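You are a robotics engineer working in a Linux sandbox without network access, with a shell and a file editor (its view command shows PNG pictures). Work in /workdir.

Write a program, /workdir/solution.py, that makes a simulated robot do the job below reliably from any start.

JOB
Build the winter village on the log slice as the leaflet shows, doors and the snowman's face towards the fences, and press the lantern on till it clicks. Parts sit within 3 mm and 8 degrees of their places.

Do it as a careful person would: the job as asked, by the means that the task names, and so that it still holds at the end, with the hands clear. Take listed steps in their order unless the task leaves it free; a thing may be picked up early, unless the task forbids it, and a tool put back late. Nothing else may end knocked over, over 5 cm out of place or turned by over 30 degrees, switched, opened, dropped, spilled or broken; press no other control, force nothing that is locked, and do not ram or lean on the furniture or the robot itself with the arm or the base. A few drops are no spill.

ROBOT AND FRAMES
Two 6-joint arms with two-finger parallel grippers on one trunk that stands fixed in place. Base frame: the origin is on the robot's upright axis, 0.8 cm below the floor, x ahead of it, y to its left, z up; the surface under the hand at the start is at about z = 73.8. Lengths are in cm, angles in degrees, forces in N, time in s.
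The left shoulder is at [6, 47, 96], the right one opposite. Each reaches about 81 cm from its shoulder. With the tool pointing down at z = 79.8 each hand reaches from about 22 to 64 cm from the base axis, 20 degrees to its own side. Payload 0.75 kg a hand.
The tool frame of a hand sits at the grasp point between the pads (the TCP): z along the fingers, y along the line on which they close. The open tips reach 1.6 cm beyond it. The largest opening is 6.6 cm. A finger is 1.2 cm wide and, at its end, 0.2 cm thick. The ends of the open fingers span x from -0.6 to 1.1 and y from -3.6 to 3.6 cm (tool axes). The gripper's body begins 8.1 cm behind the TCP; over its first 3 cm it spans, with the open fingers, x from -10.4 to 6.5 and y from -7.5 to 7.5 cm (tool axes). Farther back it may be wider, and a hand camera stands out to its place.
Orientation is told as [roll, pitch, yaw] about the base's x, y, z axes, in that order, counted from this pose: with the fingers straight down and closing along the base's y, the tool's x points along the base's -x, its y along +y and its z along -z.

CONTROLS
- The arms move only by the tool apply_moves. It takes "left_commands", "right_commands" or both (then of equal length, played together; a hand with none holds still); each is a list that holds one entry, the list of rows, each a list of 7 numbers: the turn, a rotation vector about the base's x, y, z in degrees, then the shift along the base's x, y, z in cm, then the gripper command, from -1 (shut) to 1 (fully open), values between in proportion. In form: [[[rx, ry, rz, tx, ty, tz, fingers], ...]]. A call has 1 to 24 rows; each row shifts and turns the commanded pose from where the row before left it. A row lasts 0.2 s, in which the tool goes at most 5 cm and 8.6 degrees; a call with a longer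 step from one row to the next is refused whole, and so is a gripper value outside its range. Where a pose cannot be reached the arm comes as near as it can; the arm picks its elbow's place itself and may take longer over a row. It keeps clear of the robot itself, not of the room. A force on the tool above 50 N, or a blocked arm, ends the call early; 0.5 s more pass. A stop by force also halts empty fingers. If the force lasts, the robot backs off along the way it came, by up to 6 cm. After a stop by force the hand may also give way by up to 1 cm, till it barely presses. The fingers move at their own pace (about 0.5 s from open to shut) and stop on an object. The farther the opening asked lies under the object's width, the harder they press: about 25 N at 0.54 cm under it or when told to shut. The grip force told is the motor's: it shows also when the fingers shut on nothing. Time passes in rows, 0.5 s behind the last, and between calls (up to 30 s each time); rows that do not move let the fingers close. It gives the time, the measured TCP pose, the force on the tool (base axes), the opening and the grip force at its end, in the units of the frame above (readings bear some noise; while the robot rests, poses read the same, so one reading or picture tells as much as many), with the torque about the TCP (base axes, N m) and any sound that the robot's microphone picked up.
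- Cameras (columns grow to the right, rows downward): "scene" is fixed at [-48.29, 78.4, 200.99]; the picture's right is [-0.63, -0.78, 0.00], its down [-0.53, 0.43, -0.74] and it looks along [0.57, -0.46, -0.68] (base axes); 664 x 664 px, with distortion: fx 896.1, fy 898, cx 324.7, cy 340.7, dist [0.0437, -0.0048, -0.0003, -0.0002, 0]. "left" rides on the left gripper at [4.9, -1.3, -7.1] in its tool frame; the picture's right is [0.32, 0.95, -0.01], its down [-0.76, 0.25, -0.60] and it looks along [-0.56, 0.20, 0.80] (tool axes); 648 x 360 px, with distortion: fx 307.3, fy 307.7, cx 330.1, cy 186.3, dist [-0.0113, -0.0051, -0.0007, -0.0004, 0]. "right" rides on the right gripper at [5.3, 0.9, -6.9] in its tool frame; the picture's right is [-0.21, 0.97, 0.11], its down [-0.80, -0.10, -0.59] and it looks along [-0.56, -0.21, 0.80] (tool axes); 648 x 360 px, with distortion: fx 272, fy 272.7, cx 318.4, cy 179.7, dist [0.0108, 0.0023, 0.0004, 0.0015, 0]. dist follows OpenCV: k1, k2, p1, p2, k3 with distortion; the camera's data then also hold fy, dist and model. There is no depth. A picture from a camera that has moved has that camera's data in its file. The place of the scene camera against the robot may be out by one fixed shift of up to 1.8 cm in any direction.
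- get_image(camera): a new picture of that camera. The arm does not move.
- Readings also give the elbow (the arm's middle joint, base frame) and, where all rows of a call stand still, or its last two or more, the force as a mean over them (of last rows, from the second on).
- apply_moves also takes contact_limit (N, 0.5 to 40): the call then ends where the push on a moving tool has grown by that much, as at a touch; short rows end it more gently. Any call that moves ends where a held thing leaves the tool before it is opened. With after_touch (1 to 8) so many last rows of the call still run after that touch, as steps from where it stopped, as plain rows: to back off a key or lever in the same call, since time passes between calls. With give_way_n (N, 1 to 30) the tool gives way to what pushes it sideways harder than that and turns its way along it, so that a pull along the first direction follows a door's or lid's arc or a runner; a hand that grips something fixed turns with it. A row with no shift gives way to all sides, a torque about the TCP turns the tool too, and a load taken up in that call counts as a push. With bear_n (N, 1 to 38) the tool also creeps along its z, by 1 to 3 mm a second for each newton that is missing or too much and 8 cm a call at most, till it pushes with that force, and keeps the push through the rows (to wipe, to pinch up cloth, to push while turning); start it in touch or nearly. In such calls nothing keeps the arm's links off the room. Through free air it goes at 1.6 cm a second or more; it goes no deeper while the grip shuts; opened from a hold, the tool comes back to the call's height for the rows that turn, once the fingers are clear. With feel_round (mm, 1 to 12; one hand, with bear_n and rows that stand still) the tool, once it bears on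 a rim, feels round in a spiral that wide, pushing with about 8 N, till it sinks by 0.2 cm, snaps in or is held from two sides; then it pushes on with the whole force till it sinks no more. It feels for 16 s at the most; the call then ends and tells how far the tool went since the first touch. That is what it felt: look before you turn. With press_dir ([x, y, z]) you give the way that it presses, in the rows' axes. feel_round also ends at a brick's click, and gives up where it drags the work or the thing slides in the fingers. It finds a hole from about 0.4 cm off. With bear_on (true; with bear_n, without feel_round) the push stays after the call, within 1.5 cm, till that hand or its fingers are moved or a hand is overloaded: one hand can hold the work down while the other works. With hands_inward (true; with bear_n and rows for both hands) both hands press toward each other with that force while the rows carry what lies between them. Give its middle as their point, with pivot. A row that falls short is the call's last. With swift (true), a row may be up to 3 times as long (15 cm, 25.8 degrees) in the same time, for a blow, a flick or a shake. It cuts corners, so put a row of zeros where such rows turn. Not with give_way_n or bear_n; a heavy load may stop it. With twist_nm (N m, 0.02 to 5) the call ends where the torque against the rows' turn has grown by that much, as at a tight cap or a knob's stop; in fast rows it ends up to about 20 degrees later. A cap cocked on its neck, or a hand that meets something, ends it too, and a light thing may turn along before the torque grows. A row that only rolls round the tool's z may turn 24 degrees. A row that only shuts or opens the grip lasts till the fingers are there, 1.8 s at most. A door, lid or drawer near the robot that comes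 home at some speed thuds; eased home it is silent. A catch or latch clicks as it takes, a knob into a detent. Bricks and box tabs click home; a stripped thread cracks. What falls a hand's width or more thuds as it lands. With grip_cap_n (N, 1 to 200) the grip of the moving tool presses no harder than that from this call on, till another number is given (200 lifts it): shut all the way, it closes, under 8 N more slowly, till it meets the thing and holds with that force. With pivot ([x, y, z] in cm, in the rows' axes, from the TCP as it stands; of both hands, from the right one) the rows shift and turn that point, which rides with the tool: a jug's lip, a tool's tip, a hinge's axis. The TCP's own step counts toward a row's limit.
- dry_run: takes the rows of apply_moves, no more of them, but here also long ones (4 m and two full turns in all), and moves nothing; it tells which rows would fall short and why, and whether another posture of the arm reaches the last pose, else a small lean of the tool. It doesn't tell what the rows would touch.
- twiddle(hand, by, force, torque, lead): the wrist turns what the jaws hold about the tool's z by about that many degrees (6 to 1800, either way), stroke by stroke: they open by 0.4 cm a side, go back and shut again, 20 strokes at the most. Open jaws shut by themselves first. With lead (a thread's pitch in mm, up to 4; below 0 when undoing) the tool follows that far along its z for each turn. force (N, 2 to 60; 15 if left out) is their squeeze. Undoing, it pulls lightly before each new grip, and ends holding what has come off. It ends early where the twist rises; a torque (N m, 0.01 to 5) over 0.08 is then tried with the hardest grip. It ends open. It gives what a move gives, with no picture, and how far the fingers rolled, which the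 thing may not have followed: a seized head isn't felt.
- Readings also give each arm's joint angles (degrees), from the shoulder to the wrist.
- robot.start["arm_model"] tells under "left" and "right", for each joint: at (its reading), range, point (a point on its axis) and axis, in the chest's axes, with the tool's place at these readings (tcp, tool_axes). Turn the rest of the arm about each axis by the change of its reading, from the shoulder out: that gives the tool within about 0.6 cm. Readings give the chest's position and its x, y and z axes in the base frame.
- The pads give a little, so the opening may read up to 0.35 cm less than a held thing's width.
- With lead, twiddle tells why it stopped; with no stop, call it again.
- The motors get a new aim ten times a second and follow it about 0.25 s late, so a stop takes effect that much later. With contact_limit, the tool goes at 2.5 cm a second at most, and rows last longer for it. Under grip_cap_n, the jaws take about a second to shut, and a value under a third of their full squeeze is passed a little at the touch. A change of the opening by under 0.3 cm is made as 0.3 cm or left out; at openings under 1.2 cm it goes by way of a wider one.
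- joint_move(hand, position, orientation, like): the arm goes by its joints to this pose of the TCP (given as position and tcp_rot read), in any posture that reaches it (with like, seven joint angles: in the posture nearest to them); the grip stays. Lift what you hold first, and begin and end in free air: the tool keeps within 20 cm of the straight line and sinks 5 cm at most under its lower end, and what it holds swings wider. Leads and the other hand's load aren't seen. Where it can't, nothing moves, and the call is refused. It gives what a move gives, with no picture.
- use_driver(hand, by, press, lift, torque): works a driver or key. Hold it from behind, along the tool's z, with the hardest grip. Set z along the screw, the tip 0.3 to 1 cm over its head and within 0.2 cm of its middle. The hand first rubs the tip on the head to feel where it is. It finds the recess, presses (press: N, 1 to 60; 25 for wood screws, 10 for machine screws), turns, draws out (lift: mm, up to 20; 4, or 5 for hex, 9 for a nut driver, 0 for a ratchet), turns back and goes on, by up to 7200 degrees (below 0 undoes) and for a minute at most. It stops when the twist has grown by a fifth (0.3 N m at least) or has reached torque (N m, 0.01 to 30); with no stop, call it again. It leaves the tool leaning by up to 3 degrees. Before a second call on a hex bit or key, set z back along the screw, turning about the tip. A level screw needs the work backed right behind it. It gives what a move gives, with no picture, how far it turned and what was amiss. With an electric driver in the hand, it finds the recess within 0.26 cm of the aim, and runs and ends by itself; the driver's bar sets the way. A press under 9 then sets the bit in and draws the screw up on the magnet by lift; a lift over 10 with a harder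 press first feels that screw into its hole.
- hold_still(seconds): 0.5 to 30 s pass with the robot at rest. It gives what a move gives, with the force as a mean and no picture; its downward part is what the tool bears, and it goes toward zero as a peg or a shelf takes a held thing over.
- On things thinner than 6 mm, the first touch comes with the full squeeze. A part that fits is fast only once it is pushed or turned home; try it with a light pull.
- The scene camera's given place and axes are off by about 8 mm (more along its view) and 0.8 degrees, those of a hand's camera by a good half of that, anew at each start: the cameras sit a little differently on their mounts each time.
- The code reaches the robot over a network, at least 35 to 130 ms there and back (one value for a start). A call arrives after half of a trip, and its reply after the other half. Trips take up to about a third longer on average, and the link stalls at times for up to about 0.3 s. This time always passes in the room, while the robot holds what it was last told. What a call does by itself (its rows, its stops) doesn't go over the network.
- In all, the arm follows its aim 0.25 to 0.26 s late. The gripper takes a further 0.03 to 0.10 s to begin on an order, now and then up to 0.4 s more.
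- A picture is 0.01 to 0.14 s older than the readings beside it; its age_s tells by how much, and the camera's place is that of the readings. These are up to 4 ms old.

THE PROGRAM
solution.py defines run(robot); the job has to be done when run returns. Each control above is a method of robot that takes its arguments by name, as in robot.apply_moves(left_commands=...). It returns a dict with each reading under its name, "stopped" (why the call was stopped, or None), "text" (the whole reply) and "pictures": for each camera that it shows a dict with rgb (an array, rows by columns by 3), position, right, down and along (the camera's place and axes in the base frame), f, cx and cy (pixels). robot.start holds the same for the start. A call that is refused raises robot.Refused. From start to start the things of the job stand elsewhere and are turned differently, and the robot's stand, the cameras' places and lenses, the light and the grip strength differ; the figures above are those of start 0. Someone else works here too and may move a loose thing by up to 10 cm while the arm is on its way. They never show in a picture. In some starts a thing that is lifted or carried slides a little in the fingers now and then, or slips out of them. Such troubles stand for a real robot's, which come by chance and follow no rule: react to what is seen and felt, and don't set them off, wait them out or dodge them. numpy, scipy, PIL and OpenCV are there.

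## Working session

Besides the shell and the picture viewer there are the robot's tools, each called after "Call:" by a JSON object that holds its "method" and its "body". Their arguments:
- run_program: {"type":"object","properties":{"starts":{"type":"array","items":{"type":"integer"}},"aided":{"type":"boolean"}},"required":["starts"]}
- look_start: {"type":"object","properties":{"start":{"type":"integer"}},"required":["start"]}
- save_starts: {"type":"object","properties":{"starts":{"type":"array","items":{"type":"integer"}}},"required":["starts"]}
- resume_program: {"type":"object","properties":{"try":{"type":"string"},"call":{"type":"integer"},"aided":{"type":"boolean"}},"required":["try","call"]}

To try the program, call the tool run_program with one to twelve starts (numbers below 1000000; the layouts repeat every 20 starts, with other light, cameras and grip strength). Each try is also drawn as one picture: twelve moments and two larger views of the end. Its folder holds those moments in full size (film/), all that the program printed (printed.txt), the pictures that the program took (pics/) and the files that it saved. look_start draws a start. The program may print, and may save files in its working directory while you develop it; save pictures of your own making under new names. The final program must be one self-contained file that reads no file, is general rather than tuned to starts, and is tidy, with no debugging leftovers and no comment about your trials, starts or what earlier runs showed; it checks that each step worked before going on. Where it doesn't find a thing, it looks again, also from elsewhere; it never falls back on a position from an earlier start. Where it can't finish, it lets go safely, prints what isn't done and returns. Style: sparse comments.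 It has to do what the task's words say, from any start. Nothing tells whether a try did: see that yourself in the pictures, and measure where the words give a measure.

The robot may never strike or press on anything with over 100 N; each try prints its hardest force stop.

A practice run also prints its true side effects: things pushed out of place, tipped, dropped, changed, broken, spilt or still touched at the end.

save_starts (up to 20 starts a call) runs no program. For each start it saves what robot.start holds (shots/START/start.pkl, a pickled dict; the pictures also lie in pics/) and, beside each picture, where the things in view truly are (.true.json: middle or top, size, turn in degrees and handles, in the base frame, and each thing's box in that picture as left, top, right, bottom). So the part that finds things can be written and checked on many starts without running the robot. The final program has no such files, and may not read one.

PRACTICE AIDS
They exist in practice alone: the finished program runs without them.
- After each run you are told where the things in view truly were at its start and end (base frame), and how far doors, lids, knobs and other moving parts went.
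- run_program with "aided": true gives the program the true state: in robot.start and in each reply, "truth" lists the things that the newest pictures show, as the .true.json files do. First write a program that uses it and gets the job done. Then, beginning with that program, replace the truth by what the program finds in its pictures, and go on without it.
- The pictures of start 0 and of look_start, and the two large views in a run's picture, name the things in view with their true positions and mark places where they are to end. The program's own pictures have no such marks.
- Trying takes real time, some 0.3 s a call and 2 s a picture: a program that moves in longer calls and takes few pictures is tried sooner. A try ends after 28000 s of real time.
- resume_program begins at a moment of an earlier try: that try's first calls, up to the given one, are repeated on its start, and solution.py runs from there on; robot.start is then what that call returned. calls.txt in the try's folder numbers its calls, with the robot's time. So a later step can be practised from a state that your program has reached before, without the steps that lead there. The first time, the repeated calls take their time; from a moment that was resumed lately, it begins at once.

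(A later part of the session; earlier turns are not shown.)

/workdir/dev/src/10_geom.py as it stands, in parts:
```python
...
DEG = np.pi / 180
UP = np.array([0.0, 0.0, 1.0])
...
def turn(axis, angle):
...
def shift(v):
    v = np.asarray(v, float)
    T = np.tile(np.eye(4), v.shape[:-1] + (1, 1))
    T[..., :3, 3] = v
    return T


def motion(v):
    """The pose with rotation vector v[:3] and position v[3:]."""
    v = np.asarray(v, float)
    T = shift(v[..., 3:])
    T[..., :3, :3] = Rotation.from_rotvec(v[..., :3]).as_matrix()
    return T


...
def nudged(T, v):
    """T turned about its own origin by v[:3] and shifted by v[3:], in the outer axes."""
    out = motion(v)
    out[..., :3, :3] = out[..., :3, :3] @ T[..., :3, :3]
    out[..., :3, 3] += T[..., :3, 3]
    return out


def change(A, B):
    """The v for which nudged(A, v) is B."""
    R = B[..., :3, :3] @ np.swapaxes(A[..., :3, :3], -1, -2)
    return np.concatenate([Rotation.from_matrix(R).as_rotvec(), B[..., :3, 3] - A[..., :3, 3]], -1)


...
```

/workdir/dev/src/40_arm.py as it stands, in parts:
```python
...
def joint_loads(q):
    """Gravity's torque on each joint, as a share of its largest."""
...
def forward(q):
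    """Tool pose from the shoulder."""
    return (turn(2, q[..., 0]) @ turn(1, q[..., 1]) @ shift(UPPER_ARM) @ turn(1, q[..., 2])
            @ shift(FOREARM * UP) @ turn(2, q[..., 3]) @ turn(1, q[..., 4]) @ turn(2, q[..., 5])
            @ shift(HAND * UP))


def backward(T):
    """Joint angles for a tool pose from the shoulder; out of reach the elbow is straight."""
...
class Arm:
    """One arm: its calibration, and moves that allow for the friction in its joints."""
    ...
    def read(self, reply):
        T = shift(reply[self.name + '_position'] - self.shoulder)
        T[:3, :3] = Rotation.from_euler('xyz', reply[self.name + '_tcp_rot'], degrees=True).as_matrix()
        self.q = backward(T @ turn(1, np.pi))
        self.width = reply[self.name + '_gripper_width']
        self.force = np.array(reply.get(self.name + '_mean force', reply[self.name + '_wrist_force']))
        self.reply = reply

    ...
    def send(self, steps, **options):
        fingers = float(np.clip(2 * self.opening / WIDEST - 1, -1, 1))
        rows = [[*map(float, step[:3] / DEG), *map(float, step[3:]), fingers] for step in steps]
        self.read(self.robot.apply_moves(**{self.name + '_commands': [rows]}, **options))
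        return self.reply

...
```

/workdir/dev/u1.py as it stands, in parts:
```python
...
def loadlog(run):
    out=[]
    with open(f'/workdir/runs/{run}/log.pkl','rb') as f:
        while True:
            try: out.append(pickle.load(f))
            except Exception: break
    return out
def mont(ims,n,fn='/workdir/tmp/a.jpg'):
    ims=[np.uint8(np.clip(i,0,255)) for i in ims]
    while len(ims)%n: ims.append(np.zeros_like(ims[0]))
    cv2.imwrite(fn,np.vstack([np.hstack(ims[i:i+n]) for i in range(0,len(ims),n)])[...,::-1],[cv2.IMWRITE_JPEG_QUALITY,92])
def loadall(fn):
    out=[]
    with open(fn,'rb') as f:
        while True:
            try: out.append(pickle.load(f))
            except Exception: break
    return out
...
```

View /workdir/start0/pics/000_scene.png

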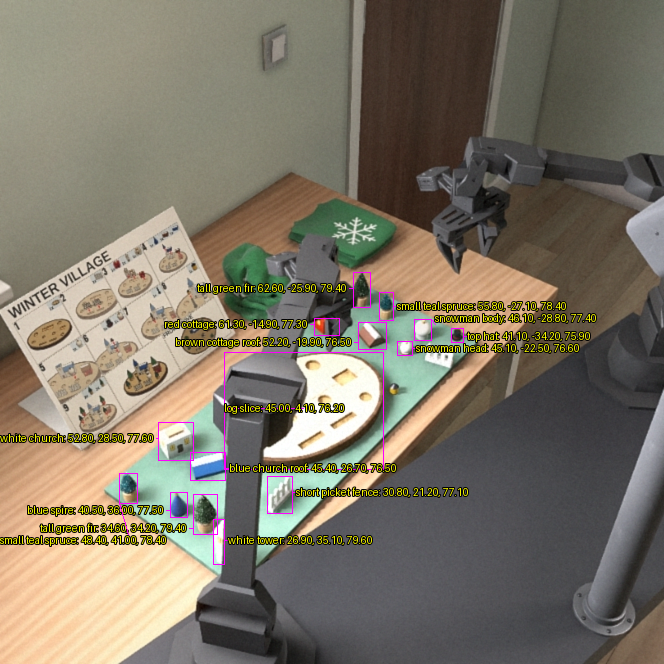

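```bash
cd /workdir && cat dev/det1.py dev/prep6.py dev/reach.py dev/hold1.py; ls tmp | head -60; ls runs/008_start6; cat runs/008_start6/notes.txt | cut -c1-220 | head -70
```

```text
exec(open('dev/u1.py').read())
SYM={'fence':2,'cottage':2,'church':2,'tower':4,'brown roof':2,'blue roof':2}
for fn in sorted(glob.glob('tmp/set_*.pkl'))[int(sys.argv[1])::int(sys.argv[2])]:
    S,parts,V=pickle.load(open(fn,'rb')); V=[asview(d) for d in V]; t0=time.process_time()
    for v in V: v.encode(S)
    for f in {v.focal[0] for v in V}:
        U=[v for v in V if v.focal[0]==f]; tb=paint_table(U)
        for v in U: v.table=tb
    g=grid(np.arange(-50,50,.7),np.arange(-30,30,.7),[-2.4]); g=g[length(g[:,:2]/[17.5,13])>1]; spots=carried(S,g); out=[]
    for n,sh in SHAPES.items():
        att=turn(2,np.arange(0,360/SYM.get(n,360),22.5)*DEG); C=candidates(V,sh,spots-.8*UP*(n=='lamp post'),att)
        def label(T):
            d=[(length(T[:2,3]-P[:2,3]),m,P) for m,P,_ in parts]; d=min(d,key=lambda x:x[0])
            if d[0]>2: return '?'
            if d[1]!=n: return d[1].split()[0][:3] if 'snow' not in d[1] else d[1][-4:]
            return '*' if length(T[:3,3]-d[2][:3,3])<.35 and (n not in SYM or abs(wrap(heading(T)-heading(d[2]),2*np.pi/SYM[n]))<4*DEG) else '~'
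        C=sorted(C,key=lambda c:-c[0]); C=[C[i] for i in peaks(np.array([c[1][:3,3] for c in C]),np.array([c[0] for c in C]),2.5,4)]
        for m,P,met in parts:
            if m==n and met>0:
                k=[i for i,c in enumerate(C) if label(c[1])=='*' and length(c[1][:3,3]-P[:3,3])<1]; bv=best_views(V,P[:3,3]+sh.middle,7)
                if not k or k[0]>(n in('fir','spruce','fence','hat')): out.append(f'{n} views {len(bv)} true {judge(bv,sh,P):.2f} like {likeness(bv,sh,P):.2f}: '+' '.join('%s%d'%(label(T),100*q) for q,T in C[:3]))
    print(fn[8:-4],'%.0fs'%(time.process_time()-t0),' | '.join(out))
exec(open('dev/u1.py').read())
def note(*a): pass
exec(open('dev/exp2.py').read().split('GRIP =')[0])
class R: pass
def truth_of(s):
    out=[]
    for f in glob.glob(f'shots/{s%20}/pics/*.true.json'):
        j=json.load(open(f))
        for t in (j if isinstance(j,list) else j['things']):
            if not any(u['name']==t['name'] and length(np.subtract(u['centre'],t['centre']))<1 for u in out): out.append(t)
    return out
for run in [f'006_start{s}' for s in (0,1,3,4,7,8,9,11,12,14,15,18)]+['008_start6','008_start11']:
    L=loadlog(run); r=R(); r.start=L[0][2]; arms=[Arm(r,n) for n in('left','right')]; s=int(run.split('start')[1])
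    if '008' in run: L=L[:48]
    sights=[];S=None;pics=[]
    for arm in arms:
        P=[o for n,k,o in L if n=='get_image' and k['camera']==arm.name]; P=P[2:] if '008' in run else P[:-5] if s not in(0,14,15) else P[:16]
        if not P: continue
        V=[View(o['pictures'][arm.name],arm.given_mount) for o in P[:3]]
        for v in V: v.width=6.6
        T=max([fit(V,finger_edges,shift(-d*arm.given_mount[:3,2]),firmness(1,1,.8,.8),[30,20,10,6,4,2,2],np.eye(4),PALENESS) for d in (-1,0,1,1.8)],key=lambda f:f[2])[0]; arm.fitted_mount=inverse(T)@arm.given_mount
        for k,o in enumerate(P):
            r.get_image=lambda camera:o; view=arm.look(); met=0; pics.append((arm,o))
            if k: M,info,met=fit_slice([view],swing_to_slice(view,S,4),firmness(5,5,3,3),[10,6,4,2,2])
            if met<.55 and k<5: M,info,met=fit_slice([view],swing_to_slice(view,search_slice(view,76.6),2.4),firmness(5,10,3,3),[14,10,6,4,2,2])
            if S is None: S=guess=shift(M[:3,3])@turn(2,heading(M))
            if met>.55:
                W=np.linalg.cholesky(np.linalg.inv(np.linalg.inv(info+1e-3*np.eye(6))+np.linalg.inv(firmness(.08,.08,.04,.04)))).T
                sights.append((arm,view.q,inverse(view.pose)@M,W)); S,res=solve(arms,sights,guess)
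    tr=truth_of(s); lg=[t for t in tr if t['name']=='log slice'][0]; G=S@inverse(shift([*lg['centre'][:2],lg['foot_top_z'][1]])@turn(2,lg['yaw']*DEG))
    V=[]
    for arm,o in pics: r.get_image=lambda camera:o; V.append(arm.look())
    parts=[]
    for t in tr:
        if t['name'] in NAMES:
            n=NAMES[t['name']]; P=G@shift([*t['centre'][:2],lg['foot_top_z'][1]-(2.4 if n!='lamp post' else lg['foot_top_z'][1]-t['foot_top_z'][0])])@turn(2,t['yaw']*DEG)@shift([0,.36*(n=='snowman head'),0])
            U=[v for v in V if sample(v.clear,v.pixels(P[:3,3]+UP)[None])[0]]
            if len(U)<2: parts.append((n,P,-1)); continue
            T,_,met=fit(U,SHAPES[n].edges,P,firmness(.2,3,.5,.05),[8,6,4,3,2,2]); parts.append((n,T,met))
    print(run,len(V),'%.2f'%res.std(),' '.join('%s %.1f'%(n[-4:],m) for n,T,m in parts))
    pickle.dump((S,parts,[dict(rgb=v.rgb,frame=v.clear,focal=v.focal,middle=v.middle,pose=v.pose) for v in V]),open(f'tmp/set_{run}.pkl','wb'))
exec(open('dev/u1.py').read())
class R: pass
for s in range(20):
    r=R(); r.start=pickle.load(open(f'shots/{s}/start.pkl','rb')); arms=[Arm(r,n) for n in('left','right')]
    tr=[t for f in glob.glob(f'shots/{s}/pics/*.true.json') for t in (lambda j:j if isinstance(j,list) else j['things'])(json.load(open(f)))]
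    lg=[t for t in tr if t['name']=='log slice'][0]; S=shift([*lg['centre'][:2],lg['foot_top_z'][1]])@turn(2,lg['yaw']*DEG); out=[]
    for n,p,dirs in [('roof',(.4,6,3.9),(0,180)),('church',(.4,6,2),(0,180)),('churchL',(.4,6,2),(90,270)),('tower',(-4,6,6),(0,90,180,270)),('cott',(10.5,.5,1.5),(0,90,180,270)),('fence',(-5,-8.2,2),(0,180)),('fence',(2.8,-8.2,2),(0,180)),('fir',(7.8,7.2,1),range(0,360,10))]:
        b=[]
        for a in arms:
            g=grid(dirs,np.arange(-60,61,2)); ok=a.reaches(S@tool_pose(np.array(p),g[:,0]*DEG,g[:,1]*DEG)@shift([-.43,0,-1.6])); b.append('%2d'%abs(g[ok,1]).min() if ok.any() else '--')
        out.append(n+' '+'/'.join(b))
    print('%2d'%s,np.array(lg['centre'][:2]),int(lg['yaw']),*out)
exec(open('dev/u1.py').read())
poses=pickle.load(open('tmp/poses008.pkl','rb')); ims=[]
np.set_printoptions(precision=1)
for s in (6,11):
  A=loadall(f'runs/008_start{s}/shots.pkl')
  for name in NAMES:
    if (s,name) in {(11,'white church'),(6,'snowman body'),(11,'yellow lantern')}: continue
    V=[asview(d) for d in A if d['name']==name]; sh=SHAPES[NAMES[name]]; U=[v for v in V if v.tag in('mat','above','open')]
    T=fit(U,sh.edges,poses[s,name],firmness(.2,5,.3,.3),[4,3,2,2])[0]; out=[]; shut=[v for v in V if v.tag=='shut'][0]; H=inverse(shut.tool)@T
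    for v in [v for v in V if v.tag in('open','shut','held')][:3]:
        P=T if v.tag!='held' else v.tool@H
        Q,_,met=fit([v],sh.edges,P,firmness(3,3,.3,.3),[10,8,6,4,3,2,2]); d=change(inverse(v.tool)@P,inverse(v.tool)@Q); out.append('%4.1f %4.1f |%4.1f %4.1f %4.1f m%.1f '%(*d[:2]/DEG,*d[3:]*10,met))
    if s==6: ims.append(overlay(v,sh,Q,214,1.25))
    print(s,'%-8s'%name[-8:],'z%4.1f'%(10*(T[2,3]-v.S[2,3]+2.4)),' // '.join(out))
mont(ims,7)
a.jpg
b.jpg
col.pkl
fingfit.pkl
fingsets.pkl
logfit.pkl
m0.jpg
m12.jpg
m18.jpg
m6.jpg
mont.py
poses008.pkl
ps.txt
set_006_start0.pkl
set_006_start1.pkl
set_006_start11.pkl
set_006_start12.pkl
set_006_start14.pkl
set_006_start15.pkl
set_006_start18.pkl
set_006_start3.pkl
set_006_start4.pkl
set_006_start7.pkl
set_006_start8.pkl
set_006_start9.pkl
set_008_start11.pkl
set_008_start6.pkl
calls.txt
film
film.png
log.pkl
notes.txt
pics
printed.txt
shots.pkl
solution.py
   7    13    1 mount 0.93 [ 0.01 -0.    0.   -0.34 -0.45  0.04]
   8    13    1 left 0 0.97 [-2.99  1.7   3.06 -1.22 -0.04 -0.46]
  10    16    1 left 1 0.97 [ 0.03 -0.    0.03 -0.11 -0.01 -0.01]
  12    18    1 left 2 0.95 [-0.04 -0.01 -0.01  0.01 -0.07  0.03]
  14    22    2 left 3 0.96 [-0.12  0.25 -0.14  0.08 -0.17  0.07]
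  16    26    2 left 4 0.94 [ 0.09  0.01 -0.06 -0.08 -0.01  0.06]
  18    29    2 left 5 0.95 [-0.02  0.06  0.04 -0.05  0.07  0.06]
  20    32    2 left 6 0.96 [-0.05  0.1  -0.02  0.    0.04 -0.02]
  22    36    2 left 7 0.96 [-0.06  0.19  0.05  0.01 -0.03 -0.02]
  24    41    2 left 8 0.95 [-0.03 -0.04  0.02  0.    0.04  0.01]
  24    41    2 [-0.12  0.75 -0.64  2.98  1.33  2.55  0.   -0.18  0.02  0.06  0.07  0.    0.06  0.03 -0.  ] [ 0.   -0.02  0.01] [-0.07 -0.04 -0.05] [0.   0.04 0.04] 0.41 [46.04 -1.91 77.24] -79.14
  30    52    2 mount 0.92 [ 0.   -0.   -0.01 -0.52  0.09  0.56]
  31    52    2 right 0 0.96 [ 0.6   0.92 -5.1  -0.84 -1.12 -0.09]
  33    55    3 right 1 0.96 [-0.06  0.02 -0.01 -0.05  0.01 -0.04]
  35    57    3 right 2 0.94 [ 0.05  0.09 -0.    0.02  0.04  0.01]
  37    61    3 right 3 0.96 [ 0.08  0.19 -0.03  0.02  0.13  0.1 ]
  39    65    3 right 4 0.95 [-0.16 -0.01 -0.07 -0.05 -0.08 -0.03]
  41    68    3 right 5 0.90 [-0.02  0.12 -0.06  0.09 -0.01  0.06]
  43    71    3 right 6 0.89 [ 0.05  0.1  -0.02  0.05 -0.02  0.05]
  45    74    3 right 7 0.96 [-0.09  0.07  0.01  0.04 -0.02 -0.  ]
  47    78    3 right 8 0.94 [ 0.05 -0.02  0.02  0.   -0.03  0.01]
  47    78    3 [ 0.54 -0.08 -0.17 -1.49  0.1  -4.1   0.    0.02  0.    0.13 -0.04  0.    0.15  0.23  0.  ] [ 0.01  0.18 -0.07] [-0.05  0.09  0.02] [0.01 0.03 0.03] 0.37 [45.52 -2.51 77.31] -79.73
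  49    86    3 white church {'name': 'white church', 'centre': [60.0, 21.6, 77.5], 'size': [5.0, 3.6, 5.1], 'yaw': 14.0, 'tilt': 0, 'foot_top_z': [75.0, 80.1]}
  63   105    4 miss [-0.08  0.09  0.17 -0.02 -0.11  0.  ]
  64   107    4 width 3.49 28.20
  77   128    4 blue church roof {'name': 'blue church roof', 'centre': [50.7, 23.8, 76.5], 'size': [5.6, 4.4, 3.0], 'yaw': 29.0, 'tilt': 0, 'foot_top_z': [75.0, 78.0]}
  93   156    4 miss [-0.06  0.16  0.22 -0.04 -0.16 -0.1 ]
  94   157    4 width 5.54 27.70
 107   175    4 blue spire {'name': 'blue spire', 'centre': [58.6, 32.7, 77.5], 'size': [2.9, 2.9, 5.0], 'yaw': 0.0, 'tilt': 0, 'foot_top_z': [75.0, 80.0]}
 122   199    4 miss [-0.02 -0.23  0.02  0.1  -0.   -0.05]
 123   201    4 width 2.78 28.40
 136   219    4 tall green fir {'name': 'tall green fir', 'centre': [44.5, 30.4, 79.4], 'size': [3.8, 3.8, 8.8], 'yaw': 110.0, 'tilt': 0, 'foot_top_z': [75.0, 83.7]}
 151   244    4 miss [-0.01  0.05  0.09  0.05  0.09 -0.02]
 152   246    4 width 3.26 27.70
 165   264    5 small teal spruce {'name': 'small teal spruce', 'centre': [50.9, 34.8, 78.4], 'size': [2.9, 2.9, 6.8], 'yaw': 174.0, 'tilt': 0, 'foot_top_z': [75.0, 81.7]}
 180   290    5 miss [-0.04 -0.04 -0.   -0.03 -0.02 -0.04]
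 181   292    5 width 2.37 27.70
 194   311    5 lamp post {'name': 'lamp post', 'centre': [43.4, 24.5, 77.5], 'size': [2.1, 2.1, 6.6], 'yaw': 158.0, 'tilt': 0, 'foot_top_z': [74.2, 80.8]}
 209   337    5 miss [-0.23 -0.34  0.08  0.07  0.15  0.02]
 210   339    5 width 1.06 28.50
 223   357    5 short picket fence {'name': 'short picket fence', 'centre': [37.7, 21.2, 77.1], 'size': [5.6, 1.4, 4.2], 'yaw': 77.0, 'tilt': 0, 'foot_top_z': [75.0, 79.2]}
 238   384    5 miss [ 0.1   0.02  0.02  0.03  0.09 -0.1 ]
 239   386    5 width 0.48 27.80
 255   416    5 white tower {'name': 'white tower', 'centre': [46.1, -33.2, 79.6], 'size': [2.8, 2.8, 9.2], 'yaw': 174.0, 'tilt': 0, 'foot_top_z': [75.0, 84.2]}
 270   442    6 miss [ 0.19 -0.16 -0.03 -0.04 -0.09 -0.26]
 271   444    6 width 2.69 27.80
 284   464    6 red cottage {'name': 'red cottage', 'centre': [56.0, -22.3, 77.2], 'size': [4.2, 3.2, 4.5], 'yaw': 97.0, 'tilt': 0, 'foot_top_z': [75.0, 79.5]}
 299   487    6 miss [-0.06 -0.02  0.12  0.02 -0.03  0.01]
 300   489    6 width 3.10 28.40
 313   506    6 brown cottage roof {'name': 'brown cottage roof', 'centre': [46.0, -26.1, 76.5], 'size': [4.8, 4.0, 3.0], 'yaw': 142.0, 'tilt': 0, 'foot_top_z': [75.0, 78.0]}
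 329   534    6 miss [ 0.16 -0.19  0.05  0.03  0.1  -0.06]
 330   535    6 width 4.74 28.40
 343   552    6 snowman body {'name': 'snowman body', 'centre': [38.8, -33.2, 77.3], 'size': [3.5, 3.5, 4.7], 'yaw': -139.0, 'tilt': 0, 'foot_top_z': [75.0, 79.7]}
 359   580    7 miss [-0.09  0.02 -0.2   0.   -0.11 -0.09]
 360   582    7 width 0.00 20.40
 373   602    7 snowman head {'name': 'snowman head', 'centre': [39.1, -25.8, 76.5], 'size': [2.5, 3.2, 3.1], 'yaw': 84.0, 'tilt': 0, 'foot_top_z': [75.0, 78.1]}
 388   628    7 miss [ 0.07  0.35 -0.11  0.04 -0.13 -0.06]
 389   629    7 width 2.30 27.90
 402   649    7 top hat {'name': 'top hat', 'centre': [29.7, -32.4, 75.9], 'size': [2.4, 2.3, 1.8], 'yaw': 24.0, 'tilt': 0, 'foot_top_z': [75.0, 76.8]}
 417   673    7 miss [ 0.11 -0.22  0.01 -0.06  0.09  0.03]
 418   675    7 width 1.50 28.30
 431   693    7 yellow lantern {'centre': array([ 33.1 , -16.36,  75.  ]), 'foot_top_z': [np.float64(75.00000000000001)], 'yaw': 0, 'size': [2, 2, 2.4]}
 446   718    7 miss [ 0.06  0.21  0.01 -0.08  0.   -0.06]
 447   720    7 width 1.54 28.30
```

```bash
cd /workdir && cat > dev/show1.py <<'E'
exec(open('dev/u1.py').read())
A=loadall('runs/008_start6/shots.pkl')
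ims=[]
for name in ['white church','blue church roof','tall green fir','top hat','short picket fence','lamp post']:
    d=[d for d in A if d['name']==name and d['tag']=='shut'][0]
    ims.append(d['rgb'][::-1,::-1])
mont(ims,2)
L=loadlog('008_start6')
o=[o for n,k,o in L if n=='apply_moves'][30]
print(o['text']); print(o.keys())
print([ (t['name'],) for t in L[0][2].get('truth',[])])
print(L[0][2].get('truth',[])[:2])
E
python3 dev/show1.py
```

```text
time_s: 100.0
left_position: [51.88, 17.66, 87.61]
left_tcp_rot: [-3.6, -22.6, 24.9]
left_wrist_force: [14.3, -13.0, -1.5]
left_mean force: [13.94, -11.38, -1.94]
left_ft_torque: [0.18, 0.23, 0.16]
left_gripper_width: 6.59
left_finger_force: 0.1
left_joint angles: [39.3, 34.4, 0.0, 77.9, -22.4, 56.2, 74.1]
left_elbow: [22.89, 33.19, 117.4]
right_position: [29.11, 2.41, 101.46]
right_tcp_rot: [9.6, -61.5, 52.3]
right_wrist_force: [-2.6, -7.8, 2.3]
right_mean force: [-3.57, -6.94, 2.69]
right_ft_torque: [-0.11, -0.07, -0.32]
right_gripper_width: 6.59
right_finger_force: 0.1
right_joint angles: [65.7, 8.5, 0.0, 109.1, -75.9, 2.2, 82.2]
right_elbow: [10.31, -37.6, 124.81]
left joints allow a turn about the tool's z of: [250.0, -100.0]
chest position: [-0.0, 0.02, 96.0]
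chest axes: [[1.0, 0.0, 0.0], [0.0, 1.0, 0.0], [0.0, 0.0, 1.0]]
dict_keys(['stopped', 'text', 'time_s', 'left_position', 'left_tcp_rot', 'left_wrist_force', 'left_mean force', 'left_ft_torque', 'left_gripper_width', 'left_finger_force', 'left_joint angles', 'left_elbow', 'right_position', 'right_tcp_rot', 'right_wrist_force', 'right_mean force', 'right_ft_torque', 'right_gripper_width', 'right_finger_force', 'right_joint angles', 'right_elbow', "left joints allow a turn about the tool's z of", 'chest position', 'chest axes', 'truth', 'pictures'])
[('log slice',), ('white church',), ('white tower',), ('red cottage',), ('blue church roof',), ('brown cottage roof',), ('blue spire',), ('tall green fir',), ('tall green fir',), ('small teal spruce',), ('small teal spruce',), ('snowman body',), ('snowman head',), ('top hat',), ('lamp post',), ('short picket fence',)]
[{'name': 'log slice', 'centre': [45.5, -2.6, 76.2], 'size': [34.0, 25.0, 2.4], 'yaw': -80.0, 'tilt': 0, 'foot_top_z': [75.0, 77.4]}, {'name': 'white church', 'centre': [60.0, 21.6, 77.5], 'size': [5.0, 3.6, 5.1], 'yaw': 14.0, 'tilt': 0, 'foot_top_z': [75.0, 80.1]}]
```

View /workdir/tmp/a.jpg

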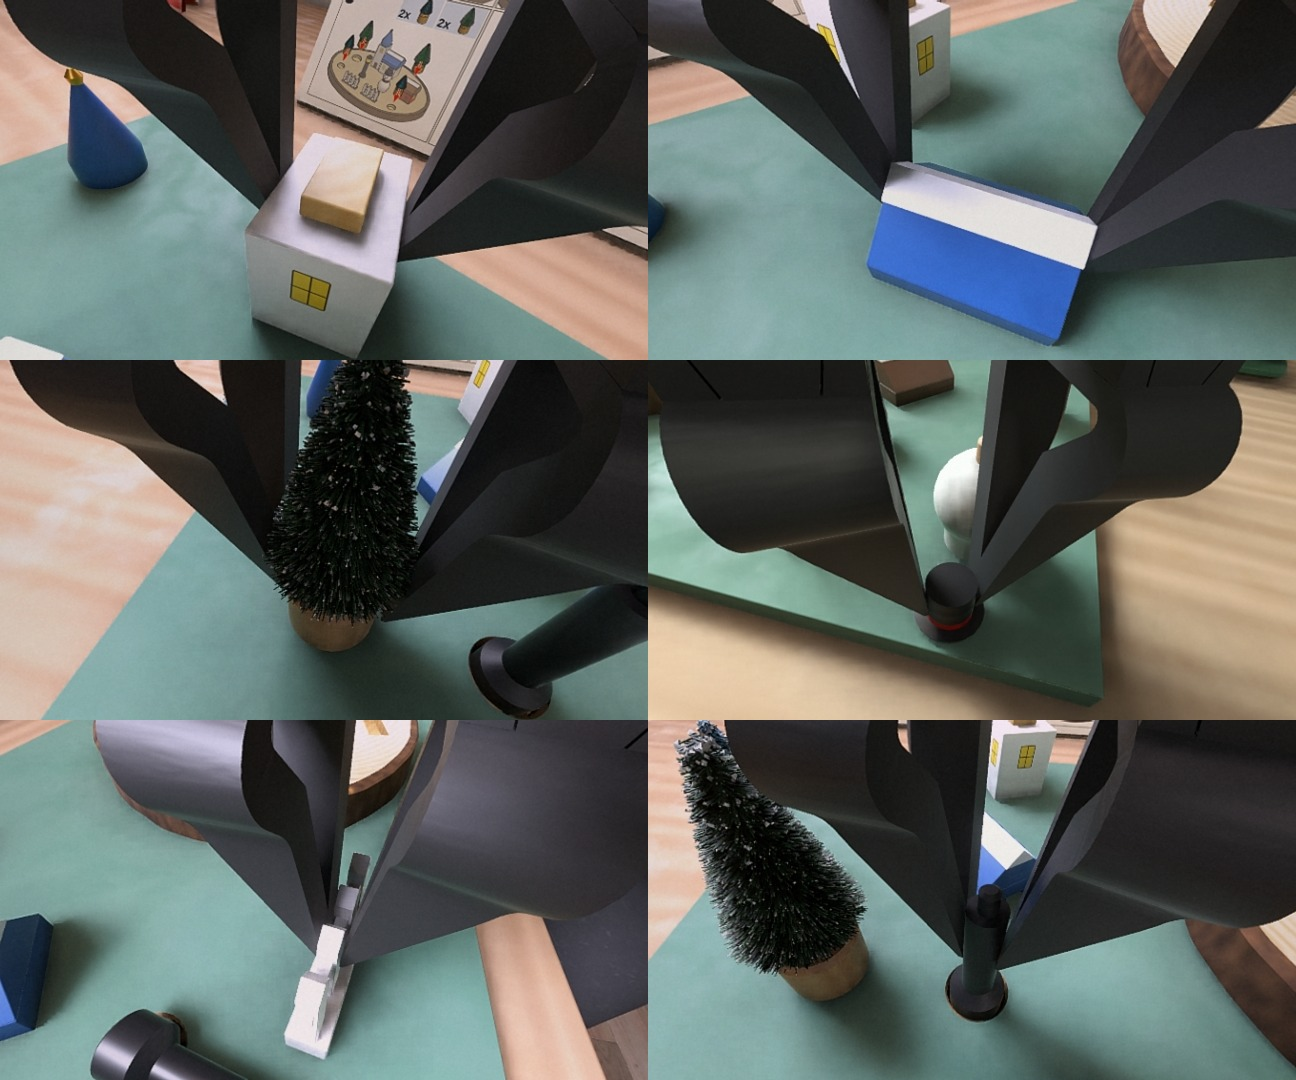

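```bash
cd /workdir && cat > dev/stiff.py <<'E'
exec(open('dev/u1.py').read())
class R: pass
def jac(q):
    return change(forward(q),forward(q+1e-4*np.eye(6))).T*1e4
for run in sys.argv[1:]:
    L=loadlog(run); r=R(); r.start=L[0][2]
    for name in('left','right'):
        arm=Arm(r,name); C=forward(arm.q); C[:3,:3]=turn(1,np.pi)[:3,:3]; D=[]
        for n,k,o in L[1:]:
            if n!='apply_moves' or name+'_commands' not in k: continue
            rows=np.array(k[name+'_commands'][0]); q0=arm.q; cs=[backward(C)]
            for row in rows: C=nudged(C,np.r_[row[:3]*DEG,row[3:6]]); cs.append(backward(C))
            arm.read(o)
            if o['stopped']: C=forward(arm.q); continue
            J=jac(arm.q); tau=J.T@np.r_[o[name+'_ft_torque'],arm.force/100]
            d=np.diff(cs,axis=0); d=d[abs(d).sum(1)>0]
            if len(d) and arm.q[4]>15*DEG: D.append(np.r_[(cs[-1]-arm.q)/DEG,tau,joint_loads(arm.q),(arm.q-q0)/DEG,d[-1]/DEG])
        D=np.array(D); print(run,name,len(D))
        for j in range(6):
            e,t,l,m,v=D[:,j::6].T
            A=np.c_[e,l,np.ones(len(e))]; x=np.linalg.lstsq(A,-t,rcond=None)[0]
            ok=(abs(m)>.5)&(m*v>0); s=np.sign(m); B=np.c_[s,s*abs(l),l,np.ones(len(e)),v][ok]; y=np.linalg.lstsq(B,e[ok],rcond=None)[0]
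            print('  j%d k %.2f Nm/deg load %.2f res %.2f | play %.2f +%.2f load, sag %.2f, speed %.3f res %.3f'%(j,x[0],x[1],np.std(A@x+t),y[0],y[1],y[2],y[4],np.std(B@y-e[ok])))
E
python3 dev/stiff.py 008_start6 008_start11
```

```text
008_start6 left 124
  j0 k 0.16 Nm/deg load 0.00 res 0.62 | play 0.06 +0.00 load, sag 0.00, speed 0.037 res 0.134
  j1 k 0.84 Nm/deg load -0.95 res 1.94 | play 1.82 +-1.08 load, sag -5.45, speed 0.185 res 0.668
  j2 k 0.76 Nm/deg load -25.56 res 3.44 | play 4.34 +-5.48 load, sag 11.70, speed 0.035 res 0.953
  j3 k -0.13 Nm/deg load 0.54 res 0.16 | play -0.20 +6.25 load, sag 3.71, speed 0.032 res 0.327
  j4 k 0.47 Nm/deg load 1.05 res 2.46 | play 0.00 +-1.62 load, sag -0.26, speed 0.030 res 0.641
  j5 k -0.01 Nm/deg load 0.00 res 0.04 | play -0.09 +0.00 load, sag 0.00, speed 0.068 res 0.751
008_start6 right 125
  j0 k 0.35 Nm/deg load 0.00 res 0.54 | play 0.02 +0.00 load, sag 0.00, speed 0.080 res 0.131
  j1 k 0.86 Nm/deg load -0.85 res 1.48 | play 0.88 +0.26 load, sag -3.39, speed 0.113 res 0.340
  j2 k 2.29 Nm/deg load -12.39 res 2.78 | play 0.91 +-0.81 load, sag 3.20, speed -0.010 res 0.484
  j3 k -0.03 Nm/deg load 0.70 res 0.14 | play -0.02 +1.50 load, sag 0.58, speed 0.071 res 0.209
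  j4 k 0.23 Nm/deg load 1.74 res 2.05 | play 0.24 +-1.47 load, sag 0.13, speed 0.004 res 0.367
  j5 k -0.01 Nm/deg load 0.00 res 0.04 | play -0.03 +-0.00 load, sag 0.00, speed 0.051 res 0.436
008_start11 left 143
  j0 k 0.32 Nm/deg load 0.00 res 0.51 | play 0.11 +0.00 load, sag 0.00, speed 0.069 res 0.550
  j1 k 0.38 Nm/deg load -0.85 res 1.28 | play -0.02 +1.10 load, sag -4.80, speed 0.208 res 1.312
  j2 k 2.29 Nm/deg load -8.59 res 2.44 | play 0.22 +0.46 load, sag 1.79, speed -0.074 res 0.463
  j3 k -0.06 Nm/deg load 0.65 res 0.18 | play -0.23 +10.92 load, sag 8.62, speed 0.015 res 0.467
  j4 k -0.26 Nm/deg load 2.76 res 1.55 | play 0.14 +-1.67 load, sag -1.34, speed 0.061 res 0.543
  j5 k -0.00 Nm/deg load 0.00 res 0.04 | play -0.09 +-0.00 load, sag 0.00, speed 0.069 res 1.101
008_start11 right 106
  j0 k 0.01 Nm/deg load 0.00 res 1.28 | play -0.60 +0.00 load, sag 0.00, speed 0.796 res 5.449
  j1 k -0.04 Nm/deg load 0.21 res 2.96 | play -0.67 +-0.05 load, sag 3.13, speed 0.257 res 9.957
  j2 k 0.03 Nm/deg load -0.71 res 3.93 | play 7.71 +-10.62 load, sag -20.71, speed 0.212 res 9.126
  j3 k -0.00 Nm/deg load 0.69 res 0.43 | play 0.47 +13.18 load, sag 17.58, speed -0.121 res 8.597
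  j4 k -0.01 Nm/deg load -0.03 res 2.56 | play -0.76 +-13.33 load, sag 0.82, speed 0.711 res 12.565
  j5 k 0.00 Nm/deg load 0.00 res 0.10 | play 11.50 +0.00 load, sag 0.00, speed -2.986 res 64.845
```

```bash
cd /workdir && cat > dev/stiff2.py <<'E'
exec(open('dev/u1.py').read())
class R: pass
def jac(q):
    return change(forward(q),forward(q+1e-4*np.eye(6))).T*1e4
L=loadlog(sys.argv[1]); r=R(); r.start=L[0][2]; name=sys.argv[2]
arm=Arm(r,name); C=forward(arm.q); C[:3,:3]=turn(1,np.pi)[:3,:3]
f=lambda v,p='%5.2f':' '.join(p%x for x in v)
for i,(n,k,o) in enumerate(L[1:int(sys.argv[4])]):
    if n!='apply_moves' or name+'_commands' not in k: continue
    rows=np.array(k[name+'_commands'][0]); q0=arm.q
    for row in rows: C=nudged(C,np.r_[row[:3]*DEG,row[3:6]])
    arm.read(o); J=jac(arm.q); tau=-J.T@np.r_[o[name+'_ft_torque'],arm.force/100]
    if i>=int(sys.argv[3]): print(i,'mv',f(((arm.q-q0)/DEG)[:5],'%5.1f'),'|e',f(((backward(C)-arm.q)/DEG)),'|t',f(tau[:5],'%4.1f'),'|F',f(arm.force,'%3.0f'),o['stopped'] or '')
E
python3 dev/stiff2.py 008_start6 left 0 130
```

```text
0 mv  60.8 -47.6  44.6  -0.1   2.3 |e  0.07 -1.15  2.09  0.49 -1.48 -0.23 |t -0.3  0.3  3.4 -0.2  2.3 |F  10   2   3 
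2 mv -60.2  62.6 -72.4   0.5   4.8 |e -0.20 -0.53  1.37  0.44 -1.49 -0.18 |t  0.2 -3.2 -6.0  0.2 -4.6 |F -15  19  -7 
3 mv   0.0   0.0  -0.1  -0.0   0.0 |e -0.21 -0.58  1.45  0.44 -1.53 -0.18 |t -0.1 -1.2 -3.0  0.0 -2.7 |F  -8  10  -2 
5 mv  -0.0   0.0  -0.0   0.1   0.0 |e -0.17 -0.58  1.46  0.34 -1.54 -0.14 |t -0.1 -0.8 -2.4  0.0 -2.2 |F  -6   8  -2 
8 mv  -3.4   7.3  -9.4  -0.6   1.4 |e -0.22 -0.32  0.96 -0.01 -1.16 -0.51 |t -0.0 -3.5 -6.0 -0.1 -5.2 |F -15  23  -6 
10 mv  -5.7   6.1  -1.1  11.1  -6.2 |e -0.09 -0.33  1.66 -0.00 -1.85 -0.86 |t -0.4  0.5 -0.9 -0.0 -1.6 |F  -3   6   2 
12 mv  17.5   5.2 -12.5 -27.3  -0.7 |e  0.36 -3.36  6.68 -1.13 -4.41  1.08 |t -0.3  2.3  2.1  0.0  1.6 |F   6  -6   4 
14 mv -24.4 -26.3  56.5  42.7 -29.0 |e -0.18 -2.02  0.77  0.38 -1.18 -0.80 |t  1.0 -0.1  4.3 -0.3  3.1 |F   7 -17  -2 
16 mv  16.5 -15.3  26.9 -28.1 -29.2 |e -0.06 -1.57  1.07  0.69 -1.87 -0.76 |t  0.3 -0.8  3.4  0.1  1.8 |F   8 -12  -3 
18 mv  13.4  18.5 -35.7 -20.2  36.5 |e  0.10  0.00  0.54 -0.15 -1.47  0.69 |t  1.3 -1.6 -4.9 -0.4 -3.2 |F -14  11  -2 
20 mv -16.4  15.4 -37.5  34.7  21.1 |e -0.23 -2.01  4.17  0.55 -3.45 -0.89 |t -1.4 -3.7 -5.9  0.1 -5.4 |F -15  23  -6 
22 mv   6.0  -1.5  10.3 -17.6  -1.4 |e  0.07 -3.23  2.26  0.18 -1.96 -0.34 |t -0.2  2.3  6.1  0.0  5.6 |F  18 -22   1 
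24 mv  56.8 -73.1  74.7   1.8   1.9 |e  0.07 -1.24  2.14  0.39 -1.37 -0.63 |t  0.0  0.3  3.2  0.2  2.2 |F   9   1   3 
49 mv -23.8  78.2 -80.8 -10.2   4.0 |e -0.25 -1.28  3.04  0.18 -3.00  0.45 |t  0.9 -3.4 -5.7 -0.2 -4.9 |F -25   8  -3 
51 mv   6.0 -24.4  49.2 -15.7 -35.8 |e  0.07 -2.26  1.56 -0.75 -2.19  0.50 |t -0.9 -0.2  4.1  0.3  2.8 |F  16  -3  -2 
53 mv -22.0  25.5 -51.8  36.4  34.9 |e  0.02 -0.85  1.97 -0.16 -1.92 -0.58 |t -0.6 -3.3 -5.4  0.1 -4.9 |F -20  13  -2 
55 mv  -6.8 -22.0  45.6  14.9 -32.1 |e  0.02 -1.97  0.72  0.25 -1.19 -0.48 |t  1.0  0.2  4.4 -0.3  3.1 |F  14 -11  -2 
57 mv  13.1  15.1 -39.7 -18.5  27.0 |e  0.28  0.07  0.12 -0.55 -0.78  0.13 |t -0.8 -3.5 -6.1 -0.1 -5.0 |F -22  12  -5 
58 mv  -0.2   3.2  11.8  -0.1 -14.6 |e  0.02  0.67 -0.13 -0.14 -0.54 -0.31 |t -0.8  2.7  1.6 -0.2  0.2 |F   2   1   5 
60 mv   0.3   2.4   0.7   0.0  -3.0 |e  0.16  0.67  0.16  0.22 -0.86 -0.44 |t  0.2  3.2  2.6  0.0  0.9 |F   5  -2   4 
61 mv  -0.3   0.8   0.8   0.3  -1.5 |e -0.13  0.60  0.30  0.25 -1.04 -0.18 |t -0.3  3.0  2.6 -0.1  1.0 |F   6  -2   4 
63 mv  -0.1   0.0   0.1   0.3  -0.2 |e -0.04  0.56  0.18 -0.02 -0.83  0.13 |t -0.0  6.8  5.6 -0.3  1.8 |F  10  -5   9 
65 mv  -0.0  -5.4 -13.9  -0.7  19.7 |e -0.07 -3.44  1.51 -0.13 -1.64  0.06 |t -0.1 -4.1 -2.6  0.0 -0.5 |F  -3   1  -7 
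67 mv -29.7 -22.7  19.4  -4.2  14.4 |e -0.38 -3.17  2.79  0.33 -1.97 -0.03 |t -0.3  0.9  5.2 -0.1  4.5 |F  12 -18   4 
69 mv  24.8 -23.1  59.6 -81.8 -43.6 |e  0.22 -1.51  1.49 -1.86 -0.71  2.35 |t -1.8 -1.8  2.0  0.5  1.7 |F  11  -6  -2 
72 mv   4.9  44.7 -78.2  86.5  28.9 |e  0.11 -0.68  1.54  0.39 -1.70 -0.47 |t -0.3 -4.7 -6.9  0.2 -5.2 |F -24  12  -7 
73 mv  -0.0   4.9  12.9   0.6 -17.7 |e  0.19  0.38  0.64 -0.06 -1.28 -0.24 |t  0.1  2.5  2.1 -0.1  0.8 |F   4  -2   3 
74 mv  -0.0   1.2   0.6  -0.7  -2.0 |e  0.26  0.70  0.11 -0.12 -0.94 -0.05 |t  0.7  5.6  4.5 -0.1  1.5 |F   7  -5   8 
75 mv   0.0  -0.0   0.4   0.0  -0.4 |e  0.24  0.71 -0.29 -0.15 -0.56  0.07 |t  0.4  3.4  3.3 -0.1  1.4 |F   7  -4   4 
76 mv   0.1  -4.9 -16.1  -0.5  20.9 |e  0.21 -0.71  1.56 -0.09 -1.53 -0.07 |t -0.3 -3.4 -6.0 -0.0 -5.0 |F -24  12  -4 
77 mv   9.5   2.2   5.5 -15.7  10.9 |e  0.24 -1.38  3.38 -0.16 -3.10  1.03 |t  0.1 -0.8 -3.1 -0.3 -2.9 |F -15   6   0 
78 mv   0.6   0.2   0.5  -1.0   0.6 |e  0.12 -1.38  3.04  0.01 -3.19  0.74 |t  1.2 -1.8 -3.9 -0.0 -3.2 |F -17   4  -1 
80 mv   0.0 -34.0  57.5  -3.8 -43.2 |e -0.13 -1.84  1.38  0.01 -2.13 -0.02 |t -0.6 -0.0  4.0  0.2  2.4 |F  14  -4  -2 
82 mv -16.0  31.9 -57.9  19.9  40.8 |e  0.07 -0.59  1.39 -0.29 -1.84 -0.57 |t -0.8 -3.6 -6.3 -0.1 -4.8 |F -21  15  -4 
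83 mv  -0.6   1.7  -3.2   0.8   2.3 |e  0.03 -1.14  2.49 -0.37 -2.65 -0.25 |t -0.4 -2.5 -4.7 -0.0 -4.1 |F -16  11  -2 
85 mv  -5.7 -30.2  56.5   7.9 -41.0 |e -0.10 -1.73  1.16  0.21 -1.76 -0.05 |t  0.1 -0.0  4.1 -0.2  2.6 |F  12  -9  -2 
87 mv  12.2  10.2 -23.5 -15.5  19.9 |e  0.02  0.23  0.31  0.21 -1.15  0.20 |t  0.1 -1.9 -5.2 -0.2 -3.2 |F -16   8  -2 
88 mv  -0.4   6.7   6.7   0.5 -13.3 |e -0.25  0.79  0.33  0.61 -1.22 -0.61 |t -0.2  2.5  2.2  0.0  0.4 |F   3  -1   5 
90 mv   0.2   3.3   0.2   0.3  -3.3 |e  0.06  0.64  0.67  0.39 -1.68 -0.65 |t -0.1  1.9  1.6  0.1  0.3 |F   3  -1   3 
91 mv  -0.2   1.2   0.2  -0.4  -1.5 |e -0.20  0.48  0.78  0.24 -1.75 -0.39 |t -0.3  2.4  2.0 -0.0  0.4 |F   4  -1   4 
93 mv  -0.0   0.0   0.1  -0.1  -0.2 |e -0.20  0.46  0.67  0.31 -1.54 -0.43 |t -0.4  5.7  5.0  0.1  1.2 |F   9  -4   9 
95 mv   0.0 -10.8  -6.6   0.0  17.5 |e -0.23 -2.46  0.40  0.24 -1.18 -0.11 |t -0.4 -4.0 -2.6 -0.3 -0.1 |F  -1   2  -8 
97 mv -29.3  -6.4  -9.7   3.2  19.6 |e -0.53 -2.92  1.34  0.59 -1.49 -0.44 |t  0.0 -3.1 -1.8  0.1  0.3 |F  -0   0  -7 
99 mv  22.2 -19.8  53.0 -83.5 -40.9 |e  0.15 -1.72  1.69 -2.15 -0.81  2.68 |t -1.7 -1.7  2.1  0.7  1.6 |F  10  -7  -2 
102 mv   7.2  24.7 -41.9  80.0  20.3 |e  0.07  0.55 -0.32  0.71 -0.83 -0.47 |t  0.9 -2.2 -5.8  0.2 -3.5 |F -17   7  -3 
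103 mv  -0.2  10.9   4.5   0.6 -14.2 |e -0.20  0.70  0.40  0.47 -1.48 -0.67 |t  0.3  1.9  1.4  0.1  0.2 |F   2  -1   4 
104 mv   0.3   1.3   0.7  -0.4  -2.5 |e  0.02  0.81  0.30  0.29 -1.31 -0.62 |t  0.3  2.3  2.0  0.0  0.5 |F   3  -2   4 
105 mv   0.0   0.0   0.3  -0.0  -0.5 |e -0.01  0.78  0.05  0.32 -0.81 -0.58 |t  0.2  2.5  2.4  0.1  0.7 |F   4  -3   4 
106 mv  -0.3 -10.2  -7.9   0.3  19.1 |e -0.27 -2.54  0.66  0.42 -1.44 -0.25 |t -0.3 -3.0 -2.1 -0.2 -0.1 |F  -2   1  -6 
107 mv  19.6  28.6 -50.3  -7.5  28.8 |e  0.24 -3.21  6.70  0.01 -4.94  0.99 |t  0.9 -2.2 -3.7  0.0 -4.1 |F -22   3  -2 
109 mv   8.4 -39.9  77.9 -20.9 -55.1 |e  0.14 -1.58  0.98 -0.67 -1.67  0.69 |t -0.9 -0.3  3.9  0.4  2.3 |F  15   0  -2 
111 mv -22.2  39.6 -76.3  37.5  51.9 |e  0.19 -2.05  3.74 -0.52 -2.85 -0.39 |t -0.2 -2.3 -3.1  0.1 -3.1 |F -16   6  -2 
112 mv   0.0  -0.2   0.1  -0.1   0.0 |e  0.16 -1.90  3.68 -0.44 -2.89 -0.41 |t -0.5 -2.8 -4.1  0.0 -4.1 |F -21   8  -2 
114 mv  -9.7 -35.9  69.6  18.3 -48.0 |e  0.03 -1.85  1.23  0.37 -1.79 -0.62 |t  0.7 -0.2  4.0 -0.4  2.6 |F  13  -8  -2 
116 mv  16.8  16.9 -37.6 -27.8  29.2 |e  0.11  0.02  0.54  0.10 -1.18  0.32 |t  0.5 -2.4 -5.5 -0.0 -3.9 |F -21   5  -3 
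117 mv  -0.4   5.7   7.3   0.5 -12.9 |e -0.20  0.52  0.62  0.40 -1.29 -0.22 |t -0.6  3.0  2.6 -0.1  0.7 |F   5  -0   5 
119 mv   0.0   2.6   1.1   0.2  -3.6 |e  0.23  0.75  0.29  0.27 -1.39 -0.33 |t -0.1  2.8  2.3  0.1  0.6 |F   4  -1   4 
120 mv   0.0   1.2  -0.1  -0.1  -1.5 |e  0.26  0.77 -0.78 -0.11 -1.02  0.07 |t -0.1 -2.0 -5.6 -0.2 -4.1 |F -19   5   3 
122 mv   0.1   0.0  -0.0  -0.4  -0.0 |e  0.18  0.75 -0.75  0.25 -1.01 -0.27 |t  0.4 -1.0 -4.5 -0.1 -3.6 |F -16   4   4 
124 mv   0.1  -8.7  -8.3   0.0  17.3 |e  0.11 -2.98  0.99  0.19 -1.25  0.01 |t  0.2 -3.3 -2.1 -0.1 -0.2 |F  -2   0  -6 
126 mv -42.2 -16.5   7.9   3.4  12.4 |e -0.28 -3.17  3.06  0.46 -1.94 -0.16 |t -0.1  0.9  5.1  0.0  4.3 |F  11 -16   3 
128 mv  22.5 -19.6  53.2 -84.5 -40.7 |e  0.08 -1.43  1.26 -1.75 -0.73  2.01 |t -1.7 -1.8  2.1  0.7  1.7 |F  10  -7  -3 
```

```bash
cd /workdir && cat > dev/stiff.py <<'E'
exec(open('dev/u1.py').read())
from scipy.optimize import least_squares as lsq
class R: pass
def jac(q,back=0):
    return change(forward(q)@shift(-back*UP),forward(q+1e-4*np.eye(6))@shift(-back*UP)).T*1e4
for run in sys.argv[1:]:
    L=loadlog(run); r=R(); r.start=L[0][2]
    for name in('left','right'):
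        arm=Arm(r,name); C=forward(arm.q); Cs=[];Q=[];M=[];F=[];V=[]
        for n,k,o in L[1:]:
            if n!='apply_moves' or name+'_commands' not in k: continue
            rows=np.array(k[name+'_commands'][0]); q0=arm.q; cs=[backward(C)]
            for row in rows: C=nudged(C,np.r_[row[:3]*DEG,row[3:6]]); cs.append(backward(C))
            arm.read(o)
            if o['stopped'] or 'reach' in o['text']: print('  break',o['text'][:150].replace('\n',' ')); break
            d=np.diff(cs,axis=0); d=d[abs(d).sum(1)>0]
            if len(d) and arm.q[4]>15*DEG: Cs.append(C); Q.append(arm.q); M.append((arm.q-q0)/DEG); F.append(arm.force); V.append(d[-1]/DEG)
        Cs,Q,M,F,V=map(np.array,(Cs,Q,M,F,V)); Ld=joint_loads(Q); ok=(abs(M)>.15)&(M*V>0)
        def E(x): return (backward(shift(x[3:])@Cs@motion(np.r_[x[:3],0,0,0]))-Q)/DEG
        def fitj(e,j):
            s=np.sign(M[:,j]); B=np.c_[s,s*abs(Ld[:,j])*(j<3),-Ld[:,j],np.clip(V[:,j],-3,3)][ok[:,j]]; y=np.linalg.lstsq(B,e[ok[:,j],j],rcond=None)[0]; return y,B@y-e[ok[:,j],j]
        x=lsq(lambda x:np.concatenate([fitj(E(x),j)[1] for j in range(6)]),np.zeros(6),loss='soft_l1',f_scale=.1).x; e=E(x); print(run,name,len(Q),x[:3]/DEG,x[3:])
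        for j in range(6):
            y,res=fitj(e,j); s=''
            if j<3:
              for back in(0,20):
                t=np.array([-jac(q,back)[3:,j]@f/100 for q,f in zip(Q,F)]); A=np.c_[e[:,j],Ld[:,j],np.ones(len(e))]; z=np.linalg.lstsq(A,t,rcond=None)[0]; s+=' | k %.2f load %.1f res %.2f'%(z[0],z[1],np.std(A@z-t))
            print('  j%d play %.2f +%.2f load, sag %.2f, speed %.3f res %.3f'%(j,*y,1.5*np.median(abs(res))),s)
E
python3 dev/stiff.py 008_start6 008_start11
```

```text
008_start6 left 124 [ 0.96 -0.82 -0.02] [ 0.07 -0.05  1.09]
  j0 play 0.13 +0.00 load, sag 0.00, speed 0.020 res 0.085  | k -0.24 load 0.0 res 0.69 | k 0.57 load 0.0 res 0.25
  j1 play 0.63 +0.78 load, sag 2.04, speed 0.052 res 0.172  | k 0.73 load -2.5 res 2.34 | k 1.79 load 3.3 res 0.60
  j2 play -0.39 +1.33 load, sag 0.53, speed -0.036 res 0.227  | k 5.07 load -7.5 res 2.17 | k 2.10 load -4.6 res 0.92
  j3 play 0.07 +-0.00 load, sag 0.38, speed 0.060 res 0.132 
  j4 play 0.31 +0.00 load, sag -0.07, speed -0.020 res 0.201 
  j5 play 0.10 +0.00 load, sag 0.00, speed 0.054 res 0.206 
008_start6 right 125 [-0.53 -0.73 -0.1 ] [ 0.07 -0.01  0.57]
  j0 play 0.10 +0.00 load, sag 0.00, speed 0.062 res 0.128  | k -0.00 load 0.0 res 0.62 | k 0.54 load 0.0 res 0.20
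  j1 play 0.58 +0.80 load, sag 2.11, speed 0.059 res 0.210  | k 0.80 load -2.4 res 1.83 | k 1.90 load 1.6 res 0.60
  j2 play 0.46 +-0.19 load, sag 0.29, speed 0.056 res 0.219  | k 4.61 load 1.4 res 2.28 | k 2.05 load -0.6 res 1.01
  j3 play 0.07 +0.00 load, sag 0.46, speed 0.055 res 0.160 
  j4 play 0.17 +0.00 load, sag -0.03, speed 0.066 res 0.228 
  j5 play 0.09 +0.00 load, sag 0.00, speed 0.060 res 0.228 
  break time_s: 710.5 left_position: [31.78, 52.7, 106.66] left_tcp_rot: [13.3, -5.1, 6.4] left_wrist_force: [7.2, -0.9, 2.2] left_ft_torque: [0.05, -0.27, -0
008_start11 left 142 [ 0.61 -0.93  0.08] [ 0.02 -0.13  0.73]
  j0 play 0.11 +0.00 load, sag 0.00, speed 0.075 res 0.137  | k 0.46 load 0.0 res 0.56 | k 0.32 load 0.0 res 0.24
  j1 play 0.06 +1.08 load, sag 1.89, speed 0.150 res 0.260  | k 0.33 load -2.0 res 1.53 | k 0.67 load 2.5 res 1.34
  j2 play 0.45 +-0.05 load, sag 0.37, speed 0.035 res 0.243  | k 4.85 load 1.7 res 1.64 | k 2.52 load -0.1 res 0.80
  j3 play 0.02 +0.00 load, sag 0.16, speed 0.071 res 0.184 
  j4 play 0.06 +-0.00 load, sag 0.39, speed 0.092 res 0.281 
  j5 play -0.02 +0.00 load, sag 0.00, speed 0.111 res 0.271 
  break time_s: 594.6 left_position: [29.48, -2.1, 101.36] left_tcp_rot: [2.1, -59.7, -66.6] left_wrist_force: [-4.6, 9.2, 0.9] left_ft_torque: [0.23, 0.06, 0
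008_start11 right 61 [-1.24 -0.61 -0.12] [-0.12  0.06  0.89]
  j0 play 0.14 +0.00 load, sag 0.00, speed 0.046 res 0.144  | k 0.37 load 0.0 res 0.72 | k 0.79 load 0.0 res 0.25
  j1 play 0.51 +0.83 load, sag 2.02, speed 0.103 res 0.183  | k 0.13 load 0.3 res 2.71 | k 1.82 load 2.4 res 0.92
  j2 play 0.49 +-0.44 load, sag 0.49, speed 0.169 res 0.311  | k 4.36 load 2.9 res 2.70 | k 1.28 load 0.1 res 1.11
  j3 play 0.03 +-0.00 load, sag 0.40, speed 0.065 res 0.191 
  j4 play 0.20 +0.00 load, sag 0.55, speed 0.049 res 0.277 
  j5 play 0.17 +0.00 load, sag 0.00, speed 0.029 res 0.191 
```

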